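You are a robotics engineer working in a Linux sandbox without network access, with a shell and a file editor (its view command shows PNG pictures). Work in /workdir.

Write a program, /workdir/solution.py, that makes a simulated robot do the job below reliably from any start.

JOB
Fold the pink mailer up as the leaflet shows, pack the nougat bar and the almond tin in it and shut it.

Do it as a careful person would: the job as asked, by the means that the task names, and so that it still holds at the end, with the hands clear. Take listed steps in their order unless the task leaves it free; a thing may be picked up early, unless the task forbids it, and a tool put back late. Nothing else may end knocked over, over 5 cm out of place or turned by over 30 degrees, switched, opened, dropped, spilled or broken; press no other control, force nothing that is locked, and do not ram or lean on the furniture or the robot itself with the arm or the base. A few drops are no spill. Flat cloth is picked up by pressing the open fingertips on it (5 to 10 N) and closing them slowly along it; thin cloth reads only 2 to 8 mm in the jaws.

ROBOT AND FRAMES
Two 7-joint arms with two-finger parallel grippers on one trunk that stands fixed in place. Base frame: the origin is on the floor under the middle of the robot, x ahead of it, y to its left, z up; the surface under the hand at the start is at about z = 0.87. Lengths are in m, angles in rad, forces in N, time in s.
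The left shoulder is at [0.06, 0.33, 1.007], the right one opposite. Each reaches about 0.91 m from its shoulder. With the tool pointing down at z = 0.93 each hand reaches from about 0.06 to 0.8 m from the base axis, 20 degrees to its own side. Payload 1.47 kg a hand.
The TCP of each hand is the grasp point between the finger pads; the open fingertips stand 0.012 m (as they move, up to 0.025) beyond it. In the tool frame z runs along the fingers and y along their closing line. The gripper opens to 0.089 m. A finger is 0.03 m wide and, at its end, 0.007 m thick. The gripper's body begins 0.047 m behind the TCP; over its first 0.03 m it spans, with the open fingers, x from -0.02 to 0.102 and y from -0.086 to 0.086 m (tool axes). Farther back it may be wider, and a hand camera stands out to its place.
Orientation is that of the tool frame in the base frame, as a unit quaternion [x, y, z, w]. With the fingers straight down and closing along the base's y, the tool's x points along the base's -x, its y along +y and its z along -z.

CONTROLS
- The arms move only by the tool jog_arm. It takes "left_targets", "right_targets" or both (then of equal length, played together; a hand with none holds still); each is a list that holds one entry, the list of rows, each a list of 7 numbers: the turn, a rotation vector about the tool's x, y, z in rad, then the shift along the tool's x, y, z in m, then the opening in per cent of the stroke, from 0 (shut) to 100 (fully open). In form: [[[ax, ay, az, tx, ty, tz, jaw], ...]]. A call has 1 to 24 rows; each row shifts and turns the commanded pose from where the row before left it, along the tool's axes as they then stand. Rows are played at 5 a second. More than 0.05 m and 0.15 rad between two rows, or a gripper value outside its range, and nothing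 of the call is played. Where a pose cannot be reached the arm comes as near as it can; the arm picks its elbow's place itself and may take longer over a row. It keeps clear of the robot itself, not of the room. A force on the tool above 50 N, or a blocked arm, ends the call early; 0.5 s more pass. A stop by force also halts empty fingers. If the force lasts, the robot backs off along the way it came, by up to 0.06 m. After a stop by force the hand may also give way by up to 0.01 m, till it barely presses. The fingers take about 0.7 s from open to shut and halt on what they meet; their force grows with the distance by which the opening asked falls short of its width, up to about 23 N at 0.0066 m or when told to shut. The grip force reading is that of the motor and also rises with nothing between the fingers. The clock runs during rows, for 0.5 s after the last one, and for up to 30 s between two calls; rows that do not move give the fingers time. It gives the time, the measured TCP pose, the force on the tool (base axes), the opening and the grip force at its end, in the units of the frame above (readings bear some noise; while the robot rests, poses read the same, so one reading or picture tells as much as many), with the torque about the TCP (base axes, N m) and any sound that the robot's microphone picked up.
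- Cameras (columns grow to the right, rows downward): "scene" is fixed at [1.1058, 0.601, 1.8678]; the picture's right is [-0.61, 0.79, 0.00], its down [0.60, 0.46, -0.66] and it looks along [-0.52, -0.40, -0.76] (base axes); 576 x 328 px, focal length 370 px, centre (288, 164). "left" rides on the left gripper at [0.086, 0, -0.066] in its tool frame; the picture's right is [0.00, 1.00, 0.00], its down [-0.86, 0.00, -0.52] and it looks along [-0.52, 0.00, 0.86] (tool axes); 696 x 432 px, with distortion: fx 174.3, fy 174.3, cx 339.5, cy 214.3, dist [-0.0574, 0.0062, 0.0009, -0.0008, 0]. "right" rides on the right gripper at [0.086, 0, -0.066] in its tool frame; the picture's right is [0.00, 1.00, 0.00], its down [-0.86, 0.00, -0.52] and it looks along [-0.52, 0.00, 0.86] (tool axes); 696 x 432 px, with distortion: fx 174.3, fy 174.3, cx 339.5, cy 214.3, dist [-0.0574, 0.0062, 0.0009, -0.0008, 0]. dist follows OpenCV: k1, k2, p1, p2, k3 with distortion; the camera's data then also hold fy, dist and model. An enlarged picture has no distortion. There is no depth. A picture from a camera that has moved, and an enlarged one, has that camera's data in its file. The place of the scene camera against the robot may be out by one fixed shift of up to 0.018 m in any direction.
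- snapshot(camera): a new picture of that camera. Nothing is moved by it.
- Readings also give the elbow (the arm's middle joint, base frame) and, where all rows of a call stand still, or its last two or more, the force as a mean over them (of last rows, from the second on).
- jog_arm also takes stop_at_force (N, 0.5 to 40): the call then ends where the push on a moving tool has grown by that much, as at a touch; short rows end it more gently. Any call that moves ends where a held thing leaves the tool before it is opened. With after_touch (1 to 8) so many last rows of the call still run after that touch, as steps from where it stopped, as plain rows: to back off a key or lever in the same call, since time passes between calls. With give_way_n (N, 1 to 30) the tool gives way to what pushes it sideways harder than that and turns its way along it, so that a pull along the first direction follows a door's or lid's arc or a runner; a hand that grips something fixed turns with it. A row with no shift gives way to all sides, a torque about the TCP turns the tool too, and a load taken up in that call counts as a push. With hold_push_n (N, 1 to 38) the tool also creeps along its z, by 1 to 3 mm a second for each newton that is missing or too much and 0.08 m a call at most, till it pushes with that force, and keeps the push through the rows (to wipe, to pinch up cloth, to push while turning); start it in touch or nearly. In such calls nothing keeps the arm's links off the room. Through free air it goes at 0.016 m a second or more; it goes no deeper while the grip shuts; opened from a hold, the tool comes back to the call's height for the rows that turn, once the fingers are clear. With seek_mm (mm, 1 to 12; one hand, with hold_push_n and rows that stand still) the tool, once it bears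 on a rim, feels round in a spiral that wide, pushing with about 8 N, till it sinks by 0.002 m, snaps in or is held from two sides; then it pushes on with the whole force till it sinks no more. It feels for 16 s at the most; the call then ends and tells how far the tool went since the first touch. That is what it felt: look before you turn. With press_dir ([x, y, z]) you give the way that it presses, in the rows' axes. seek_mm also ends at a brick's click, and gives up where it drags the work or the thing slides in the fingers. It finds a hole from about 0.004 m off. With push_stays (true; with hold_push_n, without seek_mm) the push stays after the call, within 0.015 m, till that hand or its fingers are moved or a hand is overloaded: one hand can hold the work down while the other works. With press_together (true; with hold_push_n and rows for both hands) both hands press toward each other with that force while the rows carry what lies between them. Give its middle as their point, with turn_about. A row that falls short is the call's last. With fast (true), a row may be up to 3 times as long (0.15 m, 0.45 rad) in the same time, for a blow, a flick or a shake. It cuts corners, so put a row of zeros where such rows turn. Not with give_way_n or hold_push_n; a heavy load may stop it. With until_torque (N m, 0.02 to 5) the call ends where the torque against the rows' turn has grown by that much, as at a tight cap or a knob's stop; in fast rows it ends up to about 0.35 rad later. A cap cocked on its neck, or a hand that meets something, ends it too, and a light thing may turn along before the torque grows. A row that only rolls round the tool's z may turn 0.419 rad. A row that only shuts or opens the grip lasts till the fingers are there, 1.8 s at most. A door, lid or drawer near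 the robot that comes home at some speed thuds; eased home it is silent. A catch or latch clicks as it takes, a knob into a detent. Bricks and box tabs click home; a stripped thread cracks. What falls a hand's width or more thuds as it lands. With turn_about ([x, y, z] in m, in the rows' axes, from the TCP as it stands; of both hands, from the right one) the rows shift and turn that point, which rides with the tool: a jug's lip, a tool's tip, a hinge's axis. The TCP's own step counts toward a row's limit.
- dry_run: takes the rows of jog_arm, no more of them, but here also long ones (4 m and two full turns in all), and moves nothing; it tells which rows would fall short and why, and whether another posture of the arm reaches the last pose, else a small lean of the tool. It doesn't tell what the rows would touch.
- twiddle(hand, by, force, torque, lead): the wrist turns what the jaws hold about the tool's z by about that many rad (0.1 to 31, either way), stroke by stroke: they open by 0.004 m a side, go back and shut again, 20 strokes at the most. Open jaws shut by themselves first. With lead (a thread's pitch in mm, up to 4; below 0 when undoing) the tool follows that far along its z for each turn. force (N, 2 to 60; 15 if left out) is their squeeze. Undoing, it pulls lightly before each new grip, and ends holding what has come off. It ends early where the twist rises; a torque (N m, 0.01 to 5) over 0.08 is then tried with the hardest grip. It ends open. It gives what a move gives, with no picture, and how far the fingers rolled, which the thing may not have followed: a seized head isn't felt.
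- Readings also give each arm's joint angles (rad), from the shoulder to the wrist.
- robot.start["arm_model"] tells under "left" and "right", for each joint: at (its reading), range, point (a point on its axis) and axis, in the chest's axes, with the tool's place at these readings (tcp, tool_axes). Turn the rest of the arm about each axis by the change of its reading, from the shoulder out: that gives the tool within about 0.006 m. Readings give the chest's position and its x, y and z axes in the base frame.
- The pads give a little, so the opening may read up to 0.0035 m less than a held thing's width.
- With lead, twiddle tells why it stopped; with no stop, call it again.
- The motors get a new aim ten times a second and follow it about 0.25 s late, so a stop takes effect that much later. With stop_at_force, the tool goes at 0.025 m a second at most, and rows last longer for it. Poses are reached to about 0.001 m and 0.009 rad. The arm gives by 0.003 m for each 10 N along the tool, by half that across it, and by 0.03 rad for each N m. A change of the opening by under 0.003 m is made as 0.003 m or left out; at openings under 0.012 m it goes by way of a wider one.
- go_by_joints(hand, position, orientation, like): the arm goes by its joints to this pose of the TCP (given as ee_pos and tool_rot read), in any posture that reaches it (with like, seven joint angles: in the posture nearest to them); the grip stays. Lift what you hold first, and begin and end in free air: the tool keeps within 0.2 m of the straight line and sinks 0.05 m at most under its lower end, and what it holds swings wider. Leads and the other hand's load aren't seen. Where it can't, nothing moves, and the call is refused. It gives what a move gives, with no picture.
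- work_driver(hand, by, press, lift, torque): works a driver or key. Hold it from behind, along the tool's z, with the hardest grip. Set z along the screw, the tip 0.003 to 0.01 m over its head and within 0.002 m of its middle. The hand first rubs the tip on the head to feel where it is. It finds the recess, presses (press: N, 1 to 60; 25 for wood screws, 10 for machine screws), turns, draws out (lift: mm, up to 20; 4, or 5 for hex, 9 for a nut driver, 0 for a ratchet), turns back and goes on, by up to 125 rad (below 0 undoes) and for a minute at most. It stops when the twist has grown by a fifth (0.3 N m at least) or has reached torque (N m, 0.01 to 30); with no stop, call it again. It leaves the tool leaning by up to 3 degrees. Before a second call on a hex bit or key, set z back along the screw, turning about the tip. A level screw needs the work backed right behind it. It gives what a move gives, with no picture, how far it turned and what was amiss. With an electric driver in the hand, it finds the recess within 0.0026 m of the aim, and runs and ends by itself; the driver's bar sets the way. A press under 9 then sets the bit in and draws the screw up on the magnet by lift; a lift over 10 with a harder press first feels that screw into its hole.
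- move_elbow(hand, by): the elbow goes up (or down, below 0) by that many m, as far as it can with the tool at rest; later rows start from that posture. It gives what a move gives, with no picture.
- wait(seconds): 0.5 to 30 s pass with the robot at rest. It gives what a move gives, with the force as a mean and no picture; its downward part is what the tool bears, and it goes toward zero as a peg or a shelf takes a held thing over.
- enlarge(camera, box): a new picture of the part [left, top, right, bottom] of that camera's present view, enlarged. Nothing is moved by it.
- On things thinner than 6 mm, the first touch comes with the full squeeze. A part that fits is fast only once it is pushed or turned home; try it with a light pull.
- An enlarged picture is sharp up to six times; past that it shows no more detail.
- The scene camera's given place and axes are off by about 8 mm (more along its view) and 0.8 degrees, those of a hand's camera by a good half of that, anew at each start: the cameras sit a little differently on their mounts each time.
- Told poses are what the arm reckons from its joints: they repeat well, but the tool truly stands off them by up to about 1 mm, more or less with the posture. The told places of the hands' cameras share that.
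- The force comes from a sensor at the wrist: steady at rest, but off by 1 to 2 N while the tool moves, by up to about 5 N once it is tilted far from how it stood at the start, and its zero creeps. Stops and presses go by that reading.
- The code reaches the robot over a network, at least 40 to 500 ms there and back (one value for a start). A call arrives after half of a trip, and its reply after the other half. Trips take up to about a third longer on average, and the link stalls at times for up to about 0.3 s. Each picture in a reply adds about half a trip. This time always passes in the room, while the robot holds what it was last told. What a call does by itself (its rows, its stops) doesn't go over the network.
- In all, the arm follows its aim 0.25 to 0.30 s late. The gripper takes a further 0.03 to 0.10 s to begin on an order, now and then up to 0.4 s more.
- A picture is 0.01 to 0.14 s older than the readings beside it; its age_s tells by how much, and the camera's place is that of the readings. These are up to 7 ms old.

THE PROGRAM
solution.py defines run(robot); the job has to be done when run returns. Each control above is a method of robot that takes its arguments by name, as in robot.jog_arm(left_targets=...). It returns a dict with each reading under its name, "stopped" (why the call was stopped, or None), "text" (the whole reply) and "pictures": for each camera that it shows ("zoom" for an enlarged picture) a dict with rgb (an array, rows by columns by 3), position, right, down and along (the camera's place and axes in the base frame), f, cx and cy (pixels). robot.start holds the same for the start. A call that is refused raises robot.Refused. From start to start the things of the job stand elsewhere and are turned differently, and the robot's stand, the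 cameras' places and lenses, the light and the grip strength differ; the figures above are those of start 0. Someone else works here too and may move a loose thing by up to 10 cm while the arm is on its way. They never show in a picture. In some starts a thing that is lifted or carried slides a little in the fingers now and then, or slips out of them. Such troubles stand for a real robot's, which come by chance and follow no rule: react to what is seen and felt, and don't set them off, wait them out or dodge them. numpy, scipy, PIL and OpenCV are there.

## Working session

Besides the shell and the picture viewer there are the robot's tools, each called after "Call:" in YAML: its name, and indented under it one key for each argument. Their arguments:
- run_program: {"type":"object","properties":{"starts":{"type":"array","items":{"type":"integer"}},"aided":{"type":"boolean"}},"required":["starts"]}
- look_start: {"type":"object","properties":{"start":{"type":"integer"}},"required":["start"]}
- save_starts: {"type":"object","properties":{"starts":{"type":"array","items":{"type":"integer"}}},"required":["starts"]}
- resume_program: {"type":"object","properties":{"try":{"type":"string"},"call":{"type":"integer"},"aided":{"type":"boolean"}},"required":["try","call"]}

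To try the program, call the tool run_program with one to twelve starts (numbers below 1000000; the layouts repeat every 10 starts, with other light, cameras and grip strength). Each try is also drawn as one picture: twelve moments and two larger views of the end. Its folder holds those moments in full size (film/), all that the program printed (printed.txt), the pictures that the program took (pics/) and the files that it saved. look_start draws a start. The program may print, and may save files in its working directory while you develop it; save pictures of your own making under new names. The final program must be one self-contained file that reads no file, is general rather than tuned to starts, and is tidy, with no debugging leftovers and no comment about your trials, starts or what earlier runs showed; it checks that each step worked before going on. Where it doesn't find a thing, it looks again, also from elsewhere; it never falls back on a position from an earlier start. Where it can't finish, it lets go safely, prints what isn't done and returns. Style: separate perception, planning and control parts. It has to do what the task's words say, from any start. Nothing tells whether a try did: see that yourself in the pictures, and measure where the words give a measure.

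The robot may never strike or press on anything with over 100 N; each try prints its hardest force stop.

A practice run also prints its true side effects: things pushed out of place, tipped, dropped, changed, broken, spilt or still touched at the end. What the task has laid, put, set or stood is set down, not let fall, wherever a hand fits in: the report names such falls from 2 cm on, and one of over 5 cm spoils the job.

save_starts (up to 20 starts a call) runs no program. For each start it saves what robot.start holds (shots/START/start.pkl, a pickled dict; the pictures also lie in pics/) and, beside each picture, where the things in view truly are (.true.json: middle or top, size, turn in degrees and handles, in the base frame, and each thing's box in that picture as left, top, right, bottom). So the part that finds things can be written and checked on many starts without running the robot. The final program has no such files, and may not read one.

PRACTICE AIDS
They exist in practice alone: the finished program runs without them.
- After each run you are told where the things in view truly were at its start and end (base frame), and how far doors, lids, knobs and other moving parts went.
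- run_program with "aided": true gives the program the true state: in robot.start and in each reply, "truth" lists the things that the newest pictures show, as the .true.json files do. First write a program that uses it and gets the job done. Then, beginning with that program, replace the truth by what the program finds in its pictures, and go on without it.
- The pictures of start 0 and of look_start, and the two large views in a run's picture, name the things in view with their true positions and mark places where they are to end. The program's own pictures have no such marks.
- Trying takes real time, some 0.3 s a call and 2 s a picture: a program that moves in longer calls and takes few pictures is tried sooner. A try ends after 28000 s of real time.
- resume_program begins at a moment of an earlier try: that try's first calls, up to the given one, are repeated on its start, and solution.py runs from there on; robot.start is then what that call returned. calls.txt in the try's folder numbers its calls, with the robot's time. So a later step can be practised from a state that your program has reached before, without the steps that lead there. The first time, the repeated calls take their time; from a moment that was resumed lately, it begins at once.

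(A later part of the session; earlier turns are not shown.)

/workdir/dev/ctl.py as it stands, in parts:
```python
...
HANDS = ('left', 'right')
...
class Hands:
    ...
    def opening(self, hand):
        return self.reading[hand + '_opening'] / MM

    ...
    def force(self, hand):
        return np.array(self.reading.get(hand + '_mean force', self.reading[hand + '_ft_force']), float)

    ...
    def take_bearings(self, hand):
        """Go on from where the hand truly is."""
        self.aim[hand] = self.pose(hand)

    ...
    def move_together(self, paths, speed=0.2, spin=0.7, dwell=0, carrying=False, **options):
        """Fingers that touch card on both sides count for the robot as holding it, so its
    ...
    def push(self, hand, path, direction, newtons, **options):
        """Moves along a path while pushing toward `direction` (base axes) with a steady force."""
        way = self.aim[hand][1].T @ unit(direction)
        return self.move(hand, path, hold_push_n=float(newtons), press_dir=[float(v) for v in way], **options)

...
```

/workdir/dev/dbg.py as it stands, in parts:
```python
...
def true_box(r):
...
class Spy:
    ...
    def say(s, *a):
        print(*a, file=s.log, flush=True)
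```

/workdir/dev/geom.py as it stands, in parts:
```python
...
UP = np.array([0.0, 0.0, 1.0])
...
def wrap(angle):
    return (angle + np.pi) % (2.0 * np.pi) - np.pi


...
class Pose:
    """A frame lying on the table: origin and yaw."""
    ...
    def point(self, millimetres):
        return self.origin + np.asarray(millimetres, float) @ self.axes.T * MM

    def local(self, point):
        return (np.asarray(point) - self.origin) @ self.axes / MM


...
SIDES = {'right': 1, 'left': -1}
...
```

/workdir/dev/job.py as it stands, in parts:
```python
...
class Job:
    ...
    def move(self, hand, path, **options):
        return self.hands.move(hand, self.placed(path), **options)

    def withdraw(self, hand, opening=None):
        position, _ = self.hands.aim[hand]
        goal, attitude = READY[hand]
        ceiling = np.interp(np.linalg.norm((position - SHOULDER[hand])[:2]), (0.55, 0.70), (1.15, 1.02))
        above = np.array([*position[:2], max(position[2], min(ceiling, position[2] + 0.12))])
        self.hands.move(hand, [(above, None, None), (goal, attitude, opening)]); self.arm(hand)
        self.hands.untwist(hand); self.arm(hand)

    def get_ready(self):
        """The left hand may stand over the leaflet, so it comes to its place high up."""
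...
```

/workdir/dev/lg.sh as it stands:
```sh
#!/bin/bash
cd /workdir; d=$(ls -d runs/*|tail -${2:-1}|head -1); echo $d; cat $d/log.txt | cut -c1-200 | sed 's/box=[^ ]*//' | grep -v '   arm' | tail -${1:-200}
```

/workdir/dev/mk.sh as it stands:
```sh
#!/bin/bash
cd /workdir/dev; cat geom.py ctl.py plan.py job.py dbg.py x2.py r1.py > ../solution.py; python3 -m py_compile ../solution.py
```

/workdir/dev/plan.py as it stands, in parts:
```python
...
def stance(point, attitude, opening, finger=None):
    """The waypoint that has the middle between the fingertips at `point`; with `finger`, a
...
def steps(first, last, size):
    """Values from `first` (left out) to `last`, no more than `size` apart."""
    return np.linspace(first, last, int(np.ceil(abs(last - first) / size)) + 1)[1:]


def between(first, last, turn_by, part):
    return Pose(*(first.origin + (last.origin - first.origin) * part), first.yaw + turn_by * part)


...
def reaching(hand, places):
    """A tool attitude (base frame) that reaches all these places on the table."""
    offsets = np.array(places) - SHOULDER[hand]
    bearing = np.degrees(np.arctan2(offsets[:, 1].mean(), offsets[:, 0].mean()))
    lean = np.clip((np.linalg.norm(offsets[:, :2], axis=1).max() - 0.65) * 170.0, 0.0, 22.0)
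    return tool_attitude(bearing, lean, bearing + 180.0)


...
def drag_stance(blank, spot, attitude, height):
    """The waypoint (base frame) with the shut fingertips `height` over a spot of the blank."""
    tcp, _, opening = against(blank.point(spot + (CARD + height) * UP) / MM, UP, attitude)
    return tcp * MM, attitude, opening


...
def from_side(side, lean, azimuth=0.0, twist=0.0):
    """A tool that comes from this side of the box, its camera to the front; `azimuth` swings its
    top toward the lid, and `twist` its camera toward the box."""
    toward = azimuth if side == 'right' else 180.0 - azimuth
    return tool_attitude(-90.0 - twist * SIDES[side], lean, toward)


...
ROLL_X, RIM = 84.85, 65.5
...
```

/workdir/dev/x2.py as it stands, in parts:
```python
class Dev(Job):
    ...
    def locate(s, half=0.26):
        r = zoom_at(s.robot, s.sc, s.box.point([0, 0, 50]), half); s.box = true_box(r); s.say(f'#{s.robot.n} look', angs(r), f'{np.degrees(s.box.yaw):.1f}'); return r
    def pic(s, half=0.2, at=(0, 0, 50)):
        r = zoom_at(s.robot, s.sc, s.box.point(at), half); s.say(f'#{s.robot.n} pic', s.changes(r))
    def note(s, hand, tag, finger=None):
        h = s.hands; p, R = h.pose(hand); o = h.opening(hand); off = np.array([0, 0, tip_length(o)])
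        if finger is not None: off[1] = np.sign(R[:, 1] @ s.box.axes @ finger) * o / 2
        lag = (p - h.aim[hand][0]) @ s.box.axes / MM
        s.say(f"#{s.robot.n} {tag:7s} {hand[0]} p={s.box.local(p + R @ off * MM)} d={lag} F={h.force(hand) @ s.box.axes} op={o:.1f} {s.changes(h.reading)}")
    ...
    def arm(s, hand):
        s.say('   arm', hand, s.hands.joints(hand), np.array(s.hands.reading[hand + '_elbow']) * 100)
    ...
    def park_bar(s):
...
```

Call:
run_program:
  starts: [0,2,7]
  aided: true

```text
start 0: the program ran to its end; ended at 38 s after 17 calls; force stops 1, the hardest at 50 N; side effects: gift mailer lid is still touched; picture: runs/036_start0/film.png
truly, at the start (base frame, m): pink mailer middle [0.603, 0.062, 0.871], turned 165.0 degrees; nougat bar middle [0.662, -0.239, 0.879], turned 75.0 degrees; pink mailer inside top [0.602, 0.059, 0.873], turned 165.0 degrees; almond tin middle [0.64, 0.388, 0.88], turned 77.0 degrees; mailer leaflet middle [0.446, 0.559, 1.003], turned 84.0 degrees
truly, at the end (base frame, m): pink mailer middle [0.585, 0.012, 0.872], turned 165.0 degrees; nougat bar middle [0.64, -0.54, 0.879], turned -20.0 degrees; pink mailer inside top [0.584, 0.009, 0.873], turned 165.0 degrees; almond tin middle [0.64, 0.388, 0.88], turned 77.0 degrees; pink mailer right front ear middle [0.501, 0.124, 0.872], turned to -0.0 degrees (shut 90.0, open 0.0); pink mailer left back ear middle [0.67, -0.099, 0.872], turned to 0.2 degrees (shut 90.0, open 0.0); pink mailer left lid wing middle [0.638, -0.182, 0.872], turned to 0.1 degrees (shut 90.0, open 0.0); pink mailer right outer wall middle [0.469, 0.043, 0.872], turned to 0.0 degrees (shut 90.0, open 0.0); pink mailer right wall top middle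 [0.436, 0.052, 0.872], turned to 0.6 degrees (shut 90.0, open 0.0); pink mailer back wall middle [0.563, -0.073, 0.872], turned to -0.0 degrees (shut 90.0, open 0.0); pink mailer right inner wall middle [0.402, 0.06, 0.872], turned to 0.2 degrees (shut 90.0, open 0.0); pink mailer lid middle [0.541, -0.156, 0.871], turned to 0.0 degrees (shut 90.0, open 0.0); pink mailer front wall middle [0.608, 0.097, 0.872], turned to 0.1 degrees (shut 90.0, open 0.0); pink mailer left outer wall middle [0.702, -0.018, 0.872], turned to 0.0 degrees (shut 90.0, open 0.0); pink mailer left wall top middle [0.735, -0.027, 0.872], turned to 0.0 degrees (shut 90.0, open 0.0); pink mailer right back ear middle [0.457, -0.044, 0.872], turned to 0.1 degrees (shut 90.0, open 0.0)
truly, parts that move: pink mailer right front ear turns from 90 (shut) to 0 (open) degrees: 0 at the start, 0 to 0 on the way, -0 at the end; pink mailer right inner wall turns from 90 (shut) to 0 (open) degrees: -0 at the start, -0 to 0.2 on the way, 0.2 at the end; pink mailer right wall top turns from 90 (shut) to 0 (open) degrees: -0 at the start, -0 to 0.6 on the way, 0.6 at the end; pink mailer right outer wall turns from 90 (shut) to 0 (open) degrees: 0 at the start, 0 to 0 on the way, 0 at the end; pink mailer right back ear turns from 90 (shut) to 0 (open) degrees: -0 at the start, -0 to 0.1 on the way, 0.1 at the end; pink mailer right lid wing turns from 90 (shut) to 0 (open) degrees: 0 at the start, 0 to 0 on the way, 0 at the end; pink mailer back wall turns from 90 (shut) to 0 (open) degrees: -0 at the start, -0 to -0 on the way, -0 at the end; pink mailer front wall turns from 90 (shut) to 0 (open) degrees: -0 at the start, -0 to 0.1 on the way, 0.1 at the end

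start 2: the program ran to its end; ended at 704 s after 317 calls; force stops 1, the hardest at 50 N; side effects: gift mailer lid is still touched; gift mailer flap is still touched; gift mailer right inner is still touched; picture: runs/036_start2/film.png
truly, at the start (base frame, m): pink mailer middle [0.581, -0.102, 0.871], turned -49.0 degrees; nougat bar middle [0.625, -0.327, 0.879], turned -94.0 degrees; pink mailer inside top [0.584, -0.099, 0.873], turned -49.0 degrees; almond tin middle [0.66, 0.272, 0.88], turned 107.0 degrees; mailer leaflet middle [0.483, 0.416, 1.003], turned 91.0 degrees
truly, at the end (base frame, m): pink mailer middle [0.536, -0.088, 0.871], turned 113.0 degrees; nougat bar middle [0.57, -0.073, 0.882], turned -67.0 degrees; pink mailer inside top [0.533, -0.089, 0.873], turned 113.0 degrees; almond tin middle [0.518, -0.091, 0.883], turned 129.0 degrees; pink mailer lid middle [0.503, -0.102, 0.986], turned to 18.5 degrees (shut 90.0, open 0.0); pink mailer tuck flap middle [0.537, -0.087, 1.017], turned to 117.6 degrees (shut 90.0, open 0.0); pink mailer right inner wall middle [0.49, 0.022, 0.903], turned to 66.1 degrees (shut 90.0, open 0.0); pink mailer right wall top middle [0.479, 0.05, 0.89], turned to 82.1 degrees (shut 90.0, open 0.0); pink mailer right back ear middle [0.475, -0.021, 0.901], turned to 88.9 degrees (shut 90.0, open 0.0); pink mailer right outer wall middle [0.49, 0.022, 0.879], turned to 13.5 degrees (shut 90.0, open 0.0); pink mailer right lid wing middle [0.486, -0.012, 0.98], turned to 58.4 degrees (shut 90.0, open 0.0); pink mailer right front ear middle [0.534, 0.002, 0.902], turned to 93.6 degrees (shut 90.0, open 0.0); pink mailer back wall middle [0.485, -0.109, 0.903], turned to 91.2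 degrees (shut 90.0, open 0.0); pink mailer left lid wing middle [0.554, -0.177, 0.98], turned to 58.7 degrees (shut 90.0, open 0.0); pink mailer front wall middle [0.59, -0.066, 0.903], turned to 88.1 degrees (shut 90.0, open 0.0); pink mailer left wall top middle [0.569, -0.166, 0.934], turned to 93.9 degrees (shut 90.0, open 0.0)
truly, parts that move: pink mailer left inner wall turns from 90 (shut) to 0 (open) degrees: -0 at the start, -0 to 109.7 on the way, 87 at the end; pink mailer left wall top turns from 90 (shut) to 0 (open) degrees: -0 at the start, -0 to 98 on the way, 93.9 at the end; pink mailer left outer wall turns from 90 (shut) to 0 (open) degrees: 0 at the start, 0 to 90.4 on the way, 89.6 at the end; pink mailer left front ear turns from 90 (shut) to 0 (open) degrees: 0 at the start, -26.3 to 158.1 on the way, 89.5 at the end; pink mailer left back ear turns from 90 (shut) to 0 (open) degrees: 0 at the start, -62.5 to 151.7 on the way, 89.5 at the end; pink mailer front wall turns from 90 (shut) to 0 (open) degrees: -0 at the start, -0 to 145.9 on the way, 88.1 at the end; pink mailer left lid wing turns from 90 (shut) to 0 (open) degrees: 0 at the start, 0 to 109 on the way, 58.7 at the end; pink mailer right front ear turns from 90 (shut) to 0 (open) degrees: 0 at the start, -26.3 to 159.3 on the way, 93.6 at the end

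start 7: the program ran to its end; ended at 40 s after 17 calls; force stops 1, the hardest at 50 N; side effects: gift mailer left side is still touched; picture: runs/036_start7/film.png
truly, at the start (base frame, m): pink mailer middle [0.576, 0.013, 0.871], turned -4.0 degrees; nougat bar middle [0.618, -0.272, 0.879], turned -21.0 degrees; pink mailer inside top [0.576, 0.017, 0.873], turned -4.0 degrees; almond tin middle [0.587, 0.368, 0.88], turned 84.0 degrees; mailer leaflet middle [0.412, 0.534, 1.003], turned 92.0 degrees
truly, at the end (base frame, m): pink mailer middle [0.655, -0.087, 0.872], turned -11.0 degrees; nougat bar middle [0.641, -0.54, 0.879], turned -20.0 degrees; pink mailer inside top [0.656, -0.083, 0.873], turned -11.0 degrees; almond tin middle [0.587, 0.368, 0.88], turned 84.0 degrees; pink mailer left back ear middle [0.563, 0.018, 0.872], turned to 0.1 degrees (shut 90.0, open 0.0); pink mailer left outer wall middle [0.537, -0.065, 0.871], turned to -0.0 degrees (shut 90.0, open 0.0); pink mailer left wall top middle [0.503, -0.059, 0.872], turned to 0.5 degrees (shut 90.0, open 0.0); pink mailer left inner wall middle [0.469, -0.053, 0.872], turned to 0.1 degrees (shut 90.0, open 0.0); pink mailer back wall middle [0.671, 0.0, 0.872], turned to 0.0 degrees (shut 90.0, open 0.0); pink mailer left lid wing middle [0.589, 0.103, 0.872], turned to 0.1 degrees (shut 90.0, open 0.0); pink mailer left front ear middle [0.531, -0.152, 0.872], turned to 0.1 degrees (shut 90.0, open 0.0); pink mailer lid middle [0.687, 0.084, 0.871], turned to -0.0 degrees (shut 90.0, open 0.0); pink mailer front wall middle [0.639, -0.173, 0.872], turned to 0.0 degrees (shut 90.0, open 0.0); pink mailer right back ear middle [0.779, -0.022, 0.872],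 turned to 0.1 degrees (shut 90.0, open 0.0); pink mailer right outer wall middle [0.773, -0.109, 0.872], turned to 0.0 degrees (shut 90.0, open 0.0); pink mailer tuck flap middle [0.702, 0.166, 0.872], turned to 0.0 degrees (shut 90.0, open 0.0)
truly, parts that move: pink mailer left lid wing turns from 90 (shut) to 0 (open) degrees: 0 at the start, 0 to 0.1 on the way, 0.1 at the end; pink mailer tuck flap turns from 90 (shut) to 0 (open) degrees: 0 at the start, 0 to 0 on the way, 0 at the end; pink mailer left inner wall turns from 90 (shut) to 0 (open) degrees: -0 at the start, -0 to 0.1 on the way, 0.1 at the end; pink mailer left wall top turns from 90 (shut) to 0 (open) degrees: -0 at the start, -0 to 0.5 on the way, 0.5 at the end; pink mailer left back ear turns from 90 (shut) to 0 (open) degrees: 0 at the start, 0 to 0.1 on the way, 0.1 at the end; pink mailer left outer wall turns from 90 (shut) to 0 (open) degrees: 0 at the start, 0 to 0 on the way, -0 at the end; pink mailer left front ear turns from 90 (shut) to 0 (open) degrees: 0 at the start, 0 to 0.1 on the way, 0.1 at the end; pink mailer back wall turns from 90 (shut) to 0 (open) degrees: -0 at the start, -0 to -0 on the way, 0 at the end
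```

```bash
cd /workdir; for d in $(ls -d runs/*|tail -3); do echo $d; grep -E '^==|look|TROUBLE|!!' $d/log.txt | cut -c1-170 | sed 's/box=.*\]//' ; done
```

```text
runs/036_start0
#13 look  ,165,0 165.1
  !! #16 jog_arm stopped in row 5 (left hand): the force on the tool passed its limit at 50 N (the readings are from after the stop); the commanded pose is now the measur
TROUBLE stopped in row 5 (left hand): the force on the tool passed its limit at 50 N (the readings are from after the stop); the commanded pose is now the measured one
runs/036_start2
#14 look  ,-49,0 -49.4
#19 look  ,-100,0 -100.5
#24 look  ,-136,0 -136.2
#29 look  ,-154,0 -154.1
#34 look  ,-164,0 -163.7
== front
#45 look front=15 ,-164,0 -163.9
#62 look front=86 LFE=-12 RFE=-12 ,-164,0 -163.6
== back
#78 look front=86 LFE=-12 RFE=-12 tuck=20 ,-164,0 -163.7
#99 look back=88 front=86 LFE=-12 lid=-32 RBE=-33 RFE=-12 tuck=18 ,-163,0 -163.0
== ears r
#104 look back=83 front=90 LBE=-33 LFE=-12 lid=-32 RBE=-33 RFE=-12 ,-115,0 -114.8
== ears l
#126 look back=78 front=86 LFE=-12 lid=-34 RBE=89 RFE=94 RT=1 tuck=18 ,100,0 100.3
#130 look back=78 front=90 LBE=-26 LFE=-12 lid=-34 RBE=89 RFE=94 RT=1 ,100,0 100.3
== roll l
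  !! #161 jog_arm heard: click, click
== roll r
#175 look back=88 front=90 LBE=90 LFE=90 LI=87 LO=90 LT=92 LW=1 lid=-31 RBE=89 RFE=94 tuck=18 ,-115,0 -115.2
#179 look back=88 front=90 LBE=90 LFE=90 LI=87 LO=90 LT=92 LW=1 lid=-31 RBE=89 RFE=94 ,-115,0 -114.9
== wing r
== wing l
#224 look back=89 front=90 LFE=90 LT=92 lid=-6 RBE=86 RFE=94 RI=53 RO=36 RT=67 RW=67 tuck=16 ,101,0 101.0
#228 look back=89 front=90 LFE=90 LI=87 LT=92 lid=-6 RBE=86 RFE=94 RI=53 RO=36 RT=67 RW=67 ,101,0 101.2
#246 look back=90 front=90 LT=92 LW=64 lid=-3 RBE=86 RFE=94 RI=54 RO=34 RT=66 RW=63 tuck=16 ,101,0 101.0
== pack
#264 look back=88 front=88 LT=92 LW=64 lid=-7 RBE=86 RFE=94 RI=50 RO=35 RT=62 RW=63 tuck=22 ,105,0 104.6
#276 look back=88 front=88 LT=92 LW=64 lid=-13 RBE=86 RFE=94 RI=46 RO=37 RT=57 RW=61 tuck=18 ,105,0 104.9
== shut
  !! #316 jog_arm stopped in row 3 (right hand): the force on the tool passed its limit at 50 N (the readings are from after the stop); the commanded pose is now the meas
TROUBLE stopped in row 3 (right hand): the force on the tool passed its limit at 50 N (the readings are from after the stop); the commanded pose is now the measured one
runs/036_start7
#13 look  ,-4,0 -4.0
  !! #16 jog_arm stopped in row 16 (left hand): the force on the tool passed its limit at 50 N (the readings are from after the stop); the commanded pose is now the measu
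TROUBLE stopped in row 16 (left hand): the force on the tool passed its limit at 50 N (the readings are from after the stop); the commanded pose is now the measured one
```

```bash
cd /workdir; nproc; for d in runs/036_start0 runs/036_start7; do cat $d/log.txt | cut -c1-200 | sed 's/box=[^ ]*//' | tail -n +8; done; sed -n '1,400p' runs/036_start2/log.txt | sed 's/box=[^ ]*//' | grep -v '   arm' | cut -c1-150 | awk '/#14 look/,/== front/'
```

```text
2
  !! #16 jog_arm stopped in row 5 (left hand): the force on the tool passed its limit at 50 N (the readings are from after the stop); the commanded pose is now the measured one
TROUBLE stopped in row 5 (left hand): the force on the tool passed its limit at 50 N (the readings are from after the stop); the commanded pose is now the measured one
   arm left [ 0.2  0.1  0.3  2.1 -0.1  0.9 -0.2] [ 14.8  29.5 128.9]
   arm right [ 0.2  0.5  0.1  1.6 -0.1  1.   0.1] [ 23.4 -28.1 124.4]
#17 pic 
  !! #16 jog_arm stopped in row 16 (left hand): the force on the tool passed its limit at 50 N (the readings are from after the stop); the commanded pose is now the measured one
TROUBLE stopped in row 16 (left hand): the force on the tool passed its limit at 50 N (the readings are from after the stop); the commanded pose is now the measured one
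   arm left [ 0.3  0.5  0.3  1.6 -0.2  0.9  0. ] [ 22.7  25.3 124.1]
   arm right [-0.4 -0.4  0.6  2.6  0.3  0.8 -0.2] [  1.5 -27.9 129.7]
#17 pic 
#14 look   -0.102, 0.871],-49,0 -49.4
#16 on      l p=[-130.4  -32.8    4.7] d=[ 0.6 -0.1  3.7] F=[-1.8 -0.   6.3] op=0.0 
#16 on      r p=[129.6  32.6   2.6] d=[-1.4 -0.2  3.4] F=[-0.7 -1.3  4.6] op=0.0 
#17 slid    l p=[ 0.4 47.7  4.4] d=[-0.3  1.2  3.4] F=[-3.3  0.9  8.1] op=0.0 
#17 slid    r p=[ -48.5 -219.2    0. ] d=[ 0.1 -0.2  0.8] F=[-0.1 -0.   0.3] op=0.0 
thought [ 500. -140.  870.] -164.00000000000003
#19 look   -0.2, 0.872],-100,0 -100.5
#21 on      l p=[-118.8  -62.7    4. ] d=[0.4 0.7 3.7] F=[-0.9 -1.5  6.2] op=0.0 
#21 on      r p=[118.4  62.9   2.6] d=[-0.9 -0.5  3.4] F=[ 0.5 -1.5  5. ] op=0.0 
#22 slid    l p=[-143.5    5.8    3.8] d=[-1.1  0.6  3.5] F=[-3.  -2.7  9.1] op=0.0 
#22 slid    r p=[  54.7 -180.6    2.5] d=[1.1 0.  3.3] F=[2.  2.3 6.7] op=0.0 
thought [ 500. -140.  870.] -172.0
#24 look   -0.17, 0.872],-136,0 -136.2
#26 on      l p=[-100.7  -89.2    3. ] d=[-0.4  1.1  3.8] F=[-0.1 -3.1  7.5] op=0.0 
#26 on      r p=[100.4  89.9   2.6] d=[ 0.1 -0.5  3.4] F=[ 2.1 -1.6  6.3] op=0.0 
#27 slid    l p=[-153.1  -36.8    3. ] d=[0.6 0.7 3.8] F=[ 1.2 -4.2  9.5] op=0.0 
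#27 slid    r p=[114.5  -7.3   2.6] d=[-0.2  0.8  3.4] F=[-2.1  2.7  6.6] op=0.0 
thought [ 500. -140.  870.] -172.0
#29 look   -0.148, 0.872],-154,0 -154.1
#31 on      l p=[-100.7  -89.3    3. ] d=[-0.2  1.   3.8] F=[ 0.6 -1.9  5.6] op=0.0 
#31 on      r p=[100.7  90.4   2.6] d=[ 0.4 -0.   3.4] F=[ 2.2 -0.6  6.3] op=0.0 
#32 slid    l p=[-126.8  -61.7    2.9] d=[0.6 0.7 3.7] F=[ 1.7 -2.8  7.6] op=0.0 
#32 slid    r p=[117.7  48.8   2.8] d=[-1.2  0.8  3.6] F=[-1.5  2.6  6.5] op=0.0 
thought [ 500. -140.  870.] -172.0
#34 look   -0.143, 0.872],-164,0 -163.7
== front
```

```bash
cd /workdir; cat runs/036_start2/log.txt | sed 's/box=[^ ]*//' | grep -v '   arm' | cut -c1-150 | awk '/== roll l/,/== pack/'
```

```text
== roll l
#150 under   r p=[-207.1  -15.    16.3] d=[-0.2  0.1  0.2] F=[ 0.5 -0.7  2.4] op=0.0 back=86 front=83 RI=1 RO=4 
#151 pic 
#152 down    l p=[ 51.7 -58.1  32. ] d=[-0.1 -1.4  3.2] F=[1.7 0.4 4.5] op=3.2 front=90 LI=6 LO=12 LT=6 RO=1 
#153 raised  r p=[-97.4 -15.6 114.3] d=[-0.2 -0.5  0.9] F=[-0.3 -0.8  2. ] op=0.0 LO=83 LT=7 LW=1
#154 over    r p=[-63.2  -0.   60.9] d=[ 0.2 -0.   0.7] F=[-0.2 -0.4  2.4] op=61.4 LBE=91 LI=12 LO=90 LT=75 
#155 in      r p=[-64.1  -0.1  45.8] d=[ 0.3 -0.   0.8] F=[-0.1  0.2  2.5] op=55.0 LBE=90 LI=11 LO=88 LT=96
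#156 in      r p=[-68.6  -0.7  35.3] d=[ 0.2 -0.6  1.1] F=[ 1.1 -0.5  3.2] op=43.2 LFE=92 LI=29 LT=98 lid=-31
#157 in      r p=[-75.   -0.3  29.9] d=[-0.6 -0.3  1.1] F=[-0.5 -1.4  2.7] op=30.1 LFE=91 LI=50 LO=89 
#158 in      r p=[-79.8   0.4  28.9] d=[-0.2  0.3  0.4] F=[ 0.7 -0.3  0.2] op=21.1 LFE=90 LI=63  RO=0
#159 in      r p=[-82.2  -0.1  32.2] d=[ 0.4 -0.2  0.2] F=[ 2.9  0.1 -2.6] op=19.5 LBE=89 LI=72 LT=91 RO=1 
#160 squeeze r p=[-85.6   0.1  34.9] d=[-0.5 -0.  -0.6] F=[ 1.  -0.4 -2.8] op=9.3 front=91 LBE=90 LI=110 LO=90 LT=70 
  !! #161 jog_arm heard: click, click
#161 dragged r p=[-84.7  -2.8  29. ] d=[0. 0. 0.] F=[-1.9  8.8 21.1] op=9.6 back=87 LI=99 LT=81 
#162 opened  r p=[-84.8  -3.1  28.8] d=[-0.2 -0.3 -0.3] F=[0.4 0.3 0.5] op=29.4 back=88 LI=98 
#165 above   r p=[-83.8  -0.2  69.4] d=[ 0.1 -0.3 -0.1] F=[ 0.6 -0.2  0.4] op=0.0 
#166 pressed r p=[-82.5  -0.8  64.9] d=[0. 0. 0.] F=[-0.1  9.1 23.9] op=0.0 LI=87 LT=94 
#168 locked  r p=[-83.5  -0.1  87.5] d=[-0.  -0.1 -0.1] F=[0.3 0.1 0.3] op=0.0 LT=92 
== roll r
#171 carried l p=[ 51.3 -55.6  32. ] d=[-0.6  0.8  0.2] F=[-0.4 -0.2 -0.1] op=2.9 front=90 
#173 left it l p=[ 51.3 -56.1 131.3] d=[-0.6  0.2 -0.7] F=[-0.5 -0.  -0.3] op=24.0  RO=0
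#175 look back=88 front=90 LBE=90 LFE=90 LI=87 LO=90 LT=92 LW=1 lid=-31 RBE=89 RFE=94 tuck=18  -0.049, 0.871],-115,0 -115.2
#178 handle  l p=[-52.  -56.3  32.2] d=[-0.   0.2  0.4] F=[-0.5 -0.5  2.3] op=2.9 
#179 look back=88 front=90 LBE=90 LFE=90 LI=87 LO=90 LT=92 LW=1 lid=-31 RBE=89 RFE=94  -0.049, 0.872],-115,0 -114.9
#182 under   r p=[206.5 -15.7  16. ] d=[-0.4 -0.7 -0.1] F=[-1.8 -0.4  1.2] op=0.0 
#183 pic 
#184 down    l p=[-51.6 -55.6  32.6] d=[0.4 0.6 3.8] F=[-1.3 -1.9  5.2] op=3.2 RI=6 RO=13 RT=7 
#185 raised  r p=[ 96.6 -16.  113.2] d=[-0.6 -1.  -0.2] F=[-0.6  0.1  1.5] op=0.0 RO=84 
#186 over    r p=[62.8 -1.2 59.4] d=[-0.6 -1.1 -0.7] F=[-0.7 -0.6  1.9] op=61.1 RBE=90 RI=12 RO=90 RT=77 
#187 in      r p=[64.1 -1.2 44.7] d=[-0.2 -1.1 -0.4] F=[-0.9 -0.4  1.7] op=55.7 RBE=89 RI=11 RO=88 RT=97 
#188 in      r p=[68.7 -1.5 33.5] d=[ 0.  -1.6 -0.9] F=[-1.5 -1.1  3.2] op=44.8 RFE=93 RI=30 RO=89 RT=98 
#190 in      r p=[74.1 -0.5 29.2] d=[-0.2 -0.4  0.3] F=[-1.  -1.4  1.5] op=32.3 RFE=92 RI=47 
#191 in      r p=[79.3 -0.  28.7] d=[-0.3 -0.1  0.2] F=[-1.4 -0.6  0.4] op=22.1 RFE=90 RI=61 
#192 in      r p=[81.6 -0.1 31.5] d=[-1.2 -0.2 -0.5] F=[-2.4 -1.5 -0.5] op=19.8 RFE=89 RI=71 RT=92 
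#193 squeeze r p=[83.4 -0.6 34. ] d=[-1.3 -0.7 -1.3] F=[-3.4 -0.3 -2.1] op=19.2 RI=75 RT=89 
#194 dragged r p=[81.5  0.7 28.4] d=[0. 0. 0.] F=[ 2.8 -7.  22.5] op=19.2 front=89 RI=76 RT=88 
#195 opened  r p=[80.8  0.9 29.6] d=[-0.5  0.3  0.9] F=[-1.2 -0.7  1.3] op=30.1 RI=75 RO=88 RT=80 
#198 above   r p=[84.1 -0.2 70.2] d=[ 0.1 -0.2  0.7] F=[-0.4  0.1  1. ] op=0.0 front=90 RI=51 RO=49 RT=64
#199 pressed r p=[81.   0.4 65.1] d=[0. 0. 0.] F=[ 4.6 -6.8 24.5] op=0.0 front=89 RBE=102 RFE=103 RI=58 RO=50 RT=61 
#201 locked  r p=[83.9  0.  91.9] d=[-0.   0.1 -0.2] F=[-0.4 -0.1  0.7] op=0.0 RBE=89 RFE=94 RI=45 RO=49 RT=56 
== wing r
lid  -31 18
#208 w20     r p=[104.7  70.6  78.2] d=[0.3 0.8 1.1] F=[-0.3  2.7  2.8] op=0.0 front=91 lid=-29 RW=7 
#209 w45     r p=[105.6  58.1  80.1] d=[2.6 4.1 0.6] F=[1.5 5.4 2.8] op=0.0 lid=-19 RW=15 
#210 w70     r p=[104.1  54.1  83.2] d=[6.8 8.3 2.2] F=[ 7.4 10.5  2. ] op=0.0 lid=-16 RW=16 
#211 w100    r p=[93.8 56.7 88.3] d=[11.8 12.6  4. ] F=[12.5 14.3  2.7] op=0.0 lid=2 RI=46 RO=50 RT=58 RW=31 
#212 w130    r p=[67.1 32.9 91.3] d=[3.1 1.3 0.4] F=[4.1 0.  1.5] op=0.0 RI=54 RO=52 RT=64 RW=104 
#213 w156    r p=[56.1 46.8 89. ] d=[3.4 1.2 0. ] F=[ 5.9 -1.   1.7] op=0.0 front=89 lid=4 RI=53 RW=115 
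#214 held    r p=[56.  46.9 88.9] d=[ 3.4  1.3 -0.1] F=[ 5.5 -0.8  1.7] op=0.0 
#215 pic 
#216 off     r p=[97.8 46.4 82.1] d=[0.5 1.1 1. ] F=[-1.1  0.8  3.6] op=0.0 RBE=86 RI=54 RO=37 RT=69 RW=67 
== wing l
#220 carried l p=[-52.9 -57.6  36. ] d=[-0.8 -0.9  4.2] F=[ 0.5 -0.6  0.6] op=2.9 back=89 front=90 lid=-6 
#222 left it l p=[-52.4 -56.8 135.7] d=[-0.3 -0.1  3.7] F=[ 0.6 -0.1  0.2] op=24.0 tuck=16 
#224 look back=89 front=90 LFE=90 LT=92 lid=-6 RBE=86 RFE=94 RI=53 RO=36 RT=67 RW=67 tuck=16  -0.07, 0.871],101,0 101.0
#227 handle  l p=[ 51.7 -56.5  31.7] d=[-0.2  0.1 -0.1] F=[ 1.1 -0.4  0.9] op=2.9 RI=53 RO=36 RT=67 
#228 look back=89 front=90 LFE=90 LI=87 LT=92 lid=-6 RBE=86 RFE=94 RI=53 RO=36 RT=67 RW=67  -0.071, 0.871],101,0 101.2
lid  -6 16
#232 w20     r p=[-104.6   59.4   75.1] d=[-0.5  0.3  0.1] F=[0.3 0.9 2.6] op=0.0 LW=10 RI=54 RO=34 RT=66 RW=66 
#233 w45     r p=[-102.7   45.8   73.1] d=[-0.9  0.7  0.8] F=[-0.2  2.   3.6] op=0.0 front=91 LW=26 RI=56 RT=69 RW=65
#234 w70     r p=[-98.1  35.6  71.2] d=[-0.8  0.8  0.7] F=[-0.8  2.4  3.5] op=0.0 LW=53 
#235 w100    r p=[-83.1  31.8  72.8] d=[-1.3  0.2  0.8] F=[-2.2  0.4  2.6] op=0.0 LW=92 
#236 w130    r p=[-69.6  19.1  85.3] d=[-5.3 -0.4  2.1] F=[-9.3  1.3  4. ] op=0.0 LW=100 RBE=87 RI=57 RW=64 
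#237 w156    r p=[-59.9  31.7  88.8] d=[-4.8 -1.8  2.3] F=[-8.6 -1.2  3.4] op=0.0 front=90 LW=108 lid=15 RI=56 
#238 held    r p=[-59.7  31.9  89. ] d=[-4.6 -1.6  2.5] F=[-8.7 -0.9  3.7] op=0.0 LW=109 
#239 pic 
#240 off     r p=[-98.3  34.4  70.4] d=[-0.9 -0.2 -0. ] F=[ 0.9 -0.7  2.1] op=0.0 LW=64 RBE=86 RI=54 RT=66 
#244 left it l p=[ 52.5 -56.5 131.1] d=[ 0.6 -0.  -0.9] F=[ 0.2 -0.   0.1] op=24.0 back=90 lid=-3 RW=63 
#246 look back=90 front=90 LT=92 LW=64 lid=-3 RBE=86 RFE=94 RI=54 RO=34 RT=66 RW=63 tuck=16  -0.07, 0.871],101,0 101.0
== pack
```

```bash
cd /workdir; head -8 runs/036_start0/log.txt | cut -c1-160; head -8 runs/036_start7/log.txt | cut -c1-160; ls runs/036_start0/film; python3 -c "
from PIL import Image
import glob
ims=[]
for d in ('036_start0','036_start7'):
    f=sorted(glob.glob('runs/%s/film/*.png'%d)); p=sorted(glob.glob('runs/%s/pics/*zoom.png'%d))
    ims+=[Image.open(x).convert('RGB').resize((576,328)) for x in (p[-2],p[-1])]
o=Image.new('RGB',(1152,656))
for k,i in enumerate(ims): o.paste(i,((k%2)*576,(k//2)*328))
o.save('/tmp/v.png')"
```

```text
#7 bar     r p=[-134.   275.3    3.2] d=[ 0.9 -0.1 -0.7] F=[0.1 0.1 0.2] op=34.3 box=[0.603,0.062,0.871],165,0
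#11 up      r p=[-191.5  571.8  127.9] d=[ 0.1 -0.2  0.3] F=[0.2 0.1 0.3] op=55.4 
   arm right [-0.  -0.4 -0.2  1.9 -0.1  1.6 -0.3] [  0.3 -33.9 129.9]
   arm right [-0.  -0.4 -0.2  1.9 -0.1  1.6 -0.3] [  0.3 -33.9 129.9]
#13 look  box=[0.603, 0.062, 0.871],165,0 165.1
#15 on      l p=[ 99.9 -90.2   2.2] d=[-0.5  0.2  3. ] F=[ 2.9 -0.3  6. ] op=0.0 
#15 on      r p=[-100.2   89.7    3.9] d=[ 0.1 -0.7  3.4] F=[0.9 0.8 3.6] op=0.0 
  !! #16 jog_arm stopped in row 5 (left hand): the force on the tool passed its limit at 50 N (the readings are from after the stop); the commanded pose is now 
#7 bar     r p=[  60.9 -281.4    4.2] d=[-0.9 -0.1  0.3] F=[-0.2  0.1  0.4] op=34.3 box=[0.576,0.013,0.871],-4,0
#11 up      r p=[ 101.8 -547.2  127.1] d=[-0.6 -0.  -0.4] F=[-0.5  0.4 -0.5] op=55.2 
   arm right [-0.5 -0.4  0.2  1.9  0.1  1.6 -0.4] [  1.8 -29.5 130. ]
   arm right [-0.5 -0.4  0.2  1.9  0.1  1.6 -0.4] [  1.8 -29.5 130. ]
#13 look  box=[0.576, 0.013, 0.871],-4,0 -4.0
#15 on      l p=[-119.7   62.8    4.2] d=[-0.6 -0.5  3.2] F=[-1.8  1.2  5.7] op=0.0 
#15 on      r p=[119.1 -63.4   4.1] d=[-0.1 -0.1  3.2] F=[-0.7 -0.3  4.2] op=0.0 
  !! #16 jog_arm stopped in row 16 (left hand): the force on the tool passed its limit at 50 N (the readings are from after the stop); the commanded pose is now
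00_0s.png
01_6s.png
02_6s.png
03_13s.png
04_13s.png
05_13s.png
06_19s.png
07_19s.png
08_25s.png
09_35s.png
10_35s.png
11_38s.png
```

View /tmp/v.png

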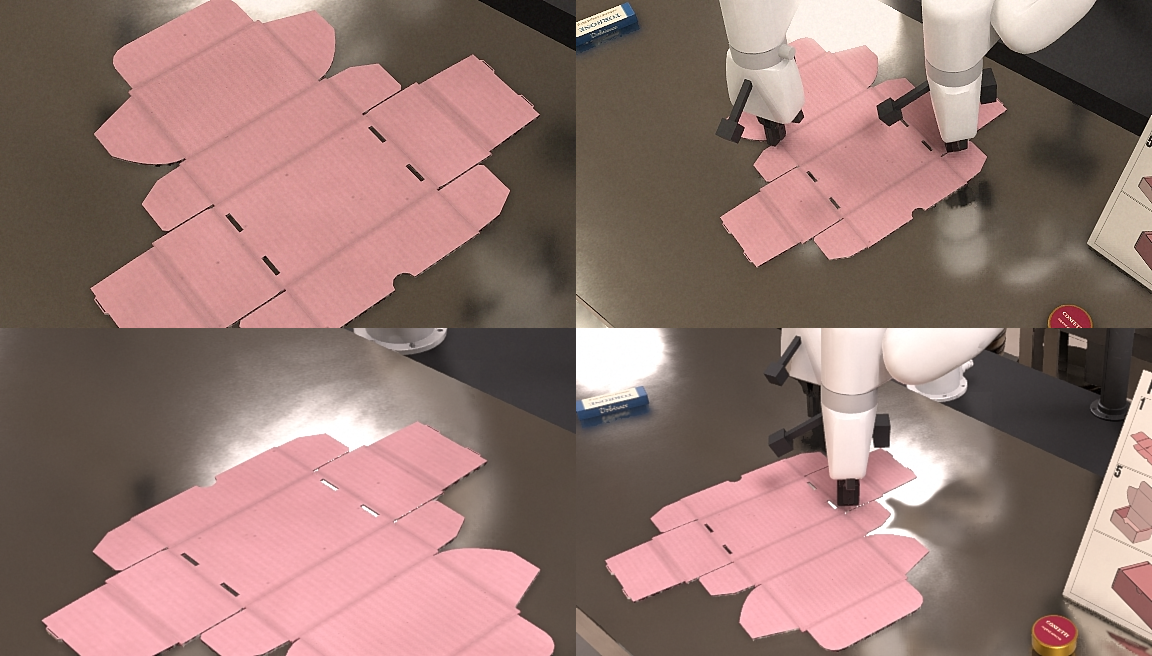

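```bash
cd /workdir/dev; cat > r1.py <<'E'
START_NO = 0
def run(robot):
    e = Dev(robot); h = e.hands
    try:
        e.get_ready(); e.park_bar(); e.withdraw('right'); e.locate()
        sgn = -1
        for depth, speed, size, fast in ((3.5, 0.15, 0.2, False), (2.0, 0.15, 0.2, False), (8.0, 0.15, 0.2, False), (3.5, 0.24, 0.35, False), (2.0, 0.24, 0.35, False), (8.0, 0.24, 0.35, False), (3.5, 0.05, 0.07, False), (3.5, 0.6, 0.7, True)):
            b = e.box = true_box(h.reading); mid = b.point([0, 43, 0]); b = Pose(*mid, b.yaw)
            spots = {'left': np.array([0, 131., 0]), 'right': np.array([0, -131., 0])}
            poses = [b] + [between(b, b, a, 1.0) for a in steps(0, sgn * 0.7, size)]
            att = {k: reaching(k, [p.point(spots[k]) for p in poses]) for k in HANDS}
            def both(*st): return {k: [drag_stance(p, spots[k], att[k], z) for p, z in st] for k in HANDS}
            h.move_together(both((poses[0], 50.0), (poses[0], 8.0)), dwell=1)
            for k in HANDS: h.take_bearings(k)
            f0 = {k: h.force(k) for k in HANDS}
            h.move_together(both((poses[0], -depth)), speed=0.03, dwell=2)
            f = [round(float((h.force(k) - f0[k])[2]), 1) for k in HANDS]
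            h.move_together(both(*[(p, -depth) for p in poses[1:]]), speed=speed, dwell=2, **({'fast': True} if fast else {}))
            n = true_box(h.reading)
            e.say(depth, speed, f, 'turn', round(float(wrap(n.yaw - b.yaw) / (sgn * 0.7)), 2), 'shift', b.local(n.point([0, 43, 0])), [(h.force(k) - f0[k]) @ n.axes for k in HANDS])
            h.move_together(both((poses[-1], 50.0)))
            sgn = -1 if wrap(n.yaw + 0.1) > -0.2 else 1
    except Trouble as t: e.say('TROUBLE', t); e.arm('left'); e.arm('right'); e.pic(0.4)
E
./mk.sh
```

```text
(no output)
```

Call:
run_program:
  starts: [7]
  aided: true

```text
start 7: the program ran to its end; ended at 57 s after 29 calls; force stops 1, the hardest at 64 N; side effects: gift mailer front is still touched; gift mailer lid is still touched; picture: runs/037_start7/film.png
truly, at the start (base frame, m): pink mailer middle [0.576, 0.013, 0.871], turned -4.0 degrees; nougat bar middle [0.618, -0.272, 0.879], turned -21.0 degrees; pink mailer inside top [0.576, 0.017, 0.873], turned -4.0 degrees; almond tin middle [0.587, 0.368, 0.88], turned 84.0 degrees; mailer leaflet middle [0.412, 0.534, 1.003], turned 92.0 degrees
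truly, at the end (base frame, m): pink mailer middle [0.568, 0.017, 0.872], turned -14.0 degrees; nougat bar middle [0.64, -0.54, 0.879], turned -20.0 degrees; pink mailer inside top [0.569, 0.021, 0.873], turned -14.0 degrees; almond tin middle [0.587, 0.368, 0.88], turned 84.0 degrees; pink mailer front wall middle [0.547, -0.068, 0.872], turned to 0.0 degrees (shut 90.0, open 0.0); pink mailer left lid wing middle [0.512, 0.211, 0.872], turned to 0.0 degrees (shut 90.0, open 0.0); pink mailer lid middle [0.609, 0.187, 0.871], turned to 0.0 degrees (shut 90.0, open 0.0); pink mailer right front ear middle [0.654, -0.093, 0.872], turned to 0.1 degrees (shut 90.0, open 0.0); pink mailer left back ear middle [0.482, 0.127, 0.872], turned to 0.1 degrees (shut 90.0, open 0.0); pink mailer back wall middle [0.589, 0.103, 0.872], turned to -0.0 degrees (shut 90.0, open 0.0); pink mailer right outer wall middle [0.684, -0.011, 0.872], turned to 0.0 degrees (shut 90.0, open 0.0); pink mailer tuck flap middle [0.629, 0.267, 0.872], turned to 0.2 degrees (shut 90.0, open 0.0); pink mailer right wall top middle [0.718, -0.02, 0.872], turned to -0.0 degrees (shut 90.0, open 0.0); pink mailer left front ear middle [0.441, -0.041, 0.872], turned to 0.4 degrees (shut 90.0, open 0.0); pink mailer right lid wing middle [0.707, 0.163, 0.872], turned to 0.1 degrees (shut 90.0, open 0.0); pink mailer right inner wall middle [0.752, -0.028, 0.872], turned to 0.0 degrees (shut 90.0, open 0.0)
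truly, parts that move: pink mailer left lid wing turns from 90 (shut) to 0 (open) degrees: 0 at the start, 0 to 0.1 on the way, 0 at the end; pink mailer tuck flap turns from 90 (shut) to 0 (open) degrees: 0 at the start, 0 to 0.2 on the way, 0.2 at the end; pink mailer left inner wall turns from 90 (shut) to 0 (open) degrees: -0 at the start, -0 to -0 on the way, -0 at the end; pink mailer left wall top turns from 90 (shut) to 0 (open) degrees: -0 at the start, -0 to -0 on the way, -0 at the end; pink mailer left back ear turns from 90 (shut) to 0 (open) degrees: 0 at the start, 0 to 0.1 on the way, 0.1 at the end; pink mailer left outer wall turns from 90 (shut) to 0 (open) degrees: 0 at the start, 0 to 0 on the way, 0 at the end; pink mailer left front ear turns from 90 (shut) to 0 (open) degrees: 0 at the start, 0 to 0.4 on the way, 0.4 at the end; pink mailer back wall turns from 90 (shut) to 0 (open) degrees: -0 at the start, -0 to -0 on the way, -0 at the end
```

```bash
cd /workdir; dev/lg.sh
```

```text
runs/037_start7
#7 bar     r p=[  61.1 -281.     3.8] d=[-0.6  0.5 -0.1] F=[-0.2 -0.1  0.5] op=34.3 
#11 up      r p=[ 101.9 -546.6  126.1] d=[-0.4  0.6 -1.4] F=[0.  0.  0.2] op=55.2 
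#13 look   0.013, 0.871],-4,0 -4.0
3.5 0.15 [4.7, 5.6] turn 0.35 shift [-3.1  3.2  0. ] [array([-2.9,  0.5,  6.9]), array([ 2.9, -0.2,  6.4])]
2.0 0.15 [3.0, 3.4] turn 0.26 shift [-7.4 -3.1  0. ] [array([2.1, 0.6, 5.3]), array([-1.3, -0.5,  4.3])]
8.0 0.15 [12.0, 11.6] turn 0.44 shift [ 3.7 -1.2  0. ] [array([-4.4,  1.5, 10.8]), array([ 5.2, -0.5, 10.4])]
  !! #28 jog_arm stopped in row 4 (right hand): the force on the tool passed its limit at 64 N (the readings are from after the stop); the commanded pose is now the measured one
TROUBLE stopped in row 4 (right hand): the force on the tool passed its limit at 64 N (the readings are from after the stop); the commanded pose is now the measured one
#29 pic 
```

```bash
cd /workdir/dev; sed -i 's/for depth, speed, size, fast in .*/for depth, speed, size, fast in ((8.0, 0.05, 0.07, False), (8.0, 0.02, 0.028, False), (16.0, 0.05, 0.07, False), (3.5, 0.05, 0.07, False), (3.5, 0.02, 0.028, False), (16.0, 0.1, 0.14, False)):/' r1.py; sed -i 's/e.get_ready(); e.park_bar(); e.withdraw(.right.); e.locate()/h.jaw.update(left=0, right=55); e.locate()/' r1.py; ./mk.sh
```

```text
(no output)
```

Call:
resume_program:
  try: "037_start7"
  call: 13
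  aided: true

```text
start 7: the program ran to its end; ended at 85 s after 28 calls; force stops 0; side effects: none; picture: runs/038_start7/film.png
truly, at the start (base frame, m): pink mailer middle [0.576, 0.013, 0.871], turned -4.0 degrees; nougat bar middle [0.618, -0.272, 0.879], turned -21.0 degrees; pink mailer inside top [0.576, 0.017, 0.873], turned -4.0 degrees; almond tin middle [0.587, 0.368, 0.88], turned 84.0 degrees; mailer leaflet middle [0.412, 0.534, 1.003], turned 92.0 degrees
truly, at the end (base frame, m): pink mailer middle [0.587, 0.02, 0.872], turned -8.0 degrees; nougat bar middle [0.64, -0.54, 0.879], turned -20.0 degrees; pink mailer inside top [0.588, 0.024, 0.873], turned -8.0 degrees; almond tin middle [0.587, 0.368, 0.88], turned 84.0 degrees; pink mailer front wall middle [0.576, -0.067, 0.872], turned to 0.0 degrees (shut 90.0, open 0.0); pink mailer lid middle [0.61, 0.193, 0.872], turned to 0.0 degrees (shut 90.0, open 0.0); pink mailer left lid wing middle [0.511, 0.206, 0.872], turned to 0.2 degrees (shut 90.0, open 0.0); pink mailer right front ear middle [0.685, -0.081, 0.872], turned to 0.1 degrees (shut 90.0, open 0.0); pink mailer back wall middle [0.599, 0.107, 0.872], turned to -0.0 degrees (shut 90.0, open 0.0); pink mailer left back ear middle [0.49, 0.12, 0.872], turned to 0.1 degrees (shut 90.0, open 0.0); pink mailer tuck flap middle [0.621, 0.275, 0.872], turned to 0.1 degrees (shut 90.0, open 0.0); pink mailer right outer wall middle [0.706, 0.004, 0.872], turned to 0.0 degrees (shut 90.0, open 0.0); pink mailer right lid wing middle [0.71, 0.18, 0.872], turned to 0.1 degrees (shut 90.0, open 0.0); pink mailer left front ear middle [0.467, -0.052, 0.872], turned to 0.5 degrees (shut 90.0, open 0.0); pink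 mailer right wall top middle [0.741, -0.001, 0.872], turned to -0.0 degrees (shut 90.0, open 0.0); pink mailer right back ear middle [0.708, 0.091, 0.872], turned to 0.2 degrees (shut 90.0, open 0.0)
truly, parts that move: pink mailer left lid wing turns from 90 (shut) to 0 (open) degrees: 0 at the start, 0 to 0.2 on the way, 0.2 at the end; pink mailer tuck flap turns from 90 (shut) to 0 (open) degrees: 0 at the start, 0 to 0.1 on the way, 0.1 at the end; pink mailer left inner wall turns from 90 (shut) to 0 (open) degrees: -0 at the start, -0 to -0 on the way, -0 at the end; pink mailer left wall top turns from 90 (shut) to 0 (open) degrees: -0 at the start, -0 to -0 on the way, 0 at the end; pink mailer left back ear turns from 90 (shut) to 0 (open) degrees: 0 at the start, 0 to 0.1 on the way, 0.1 at the end; pink mailer left outer wall turns from 90 (shut) to 0 (open) degrees: 0 at the start, 0 to 0 on the way, 0 at the end; pink mailer left front ear turns from 90 (shut) to 0 (open) degrees: 0 at the start, 0 to 0.5 on the way, 0.5 at the end; pink mailer back wall turns from 90 (shut) to 0 (open) degrees: -0 at the start, -0.1 to -0 on the way, -0 at the end
```

```bash
cd /workdir; dev/lg.sh
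```

```text
runs/038_start7
#1 look   0.013, 0.871],-4,0 -4.0
8.0 0.05 [11.0, 12.6] turn 0.58 shift [ 2.9 -1.8  0. ] [array([-4.7,  1.3, 10.6]), array([ 5. , -1.8, 11.3])]
8.0 0.02 [10.5, 11.8] turn 0.63 shift [-3.5  6.3  0. ] [array([ 5. ,  1.9, 10.5]), array([-4.6, -1.6, 10.6])]
16.0 0.05 [23.3, 22.7] turn 0.59 shift [ 8.6 -6.1  0. ] [array([-9.7,  1.9, 21.3]), array([10.1, -3. , 21.8])]
3.5 0.05 [4.7, 5.2] turn 0.46 shift [-2.4  1.1  0. ] [array([2.4, 0.8, 5.2]), array([-3.2, -0.8,  7.3])]
3.5 0.02 [5.0, 5.8] turn 0.59 shift [ 2.3 -0.1  0. ] [array([-2.3,  0.8,  5.6]), array([ 2.7, -0.8,  5.1])]
16.0 0.1 [21.4, 25.1] turn 0.56 shift [2.9 9.  0. ] [array([ 8.6,  1.7, 18.6]), array([-10.7,  -1.8,  23.1])]
```

```bash
cd /workdir/dev
cat > r1.py <<'E'
START_NO = 2
def run(robot):
    e = Dev(robot); h = e.hands; h.jaw.update(left=0, right=0); side = 'right'
    def astride(z, o, lean): return stance([SIDES[side] * ROLL_X, 0.0, z], from_side(side, lean), o)
    try:
        e.locate(); e.note('right', 'jam')
        for lean in (3, 6, 9, 12):
            e.move('right', [astride(33, 0, lean)], speed=0.02, spin=0.1, dwell=2); e.note('right', f'r{lean}')
            if h.opening('right') < 11: break
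        e.move('right', [astride(33, 0, 0)], speed=0.02, spin=0.1, dwell=2); e.note('right', 'back')
        e.hands.push('right', [(None, None, None)], -UP, 30.0, dwell=8); e.note('right', 'dragged')
    except Trouble as t: e.say('TROUBLE', t); e.arm('left'); e.arm('right'); e.pic(0.4)
E
./mk.sh; sed -n 191,195p ../runs/036_start2/calls.txt
```

```text
191 449.2 s jog_arm
192 450.3 s jog_arm
193 452.1 s jog_arm
194 454.5 s jog_arm
195 457.4 s jog_arm
```

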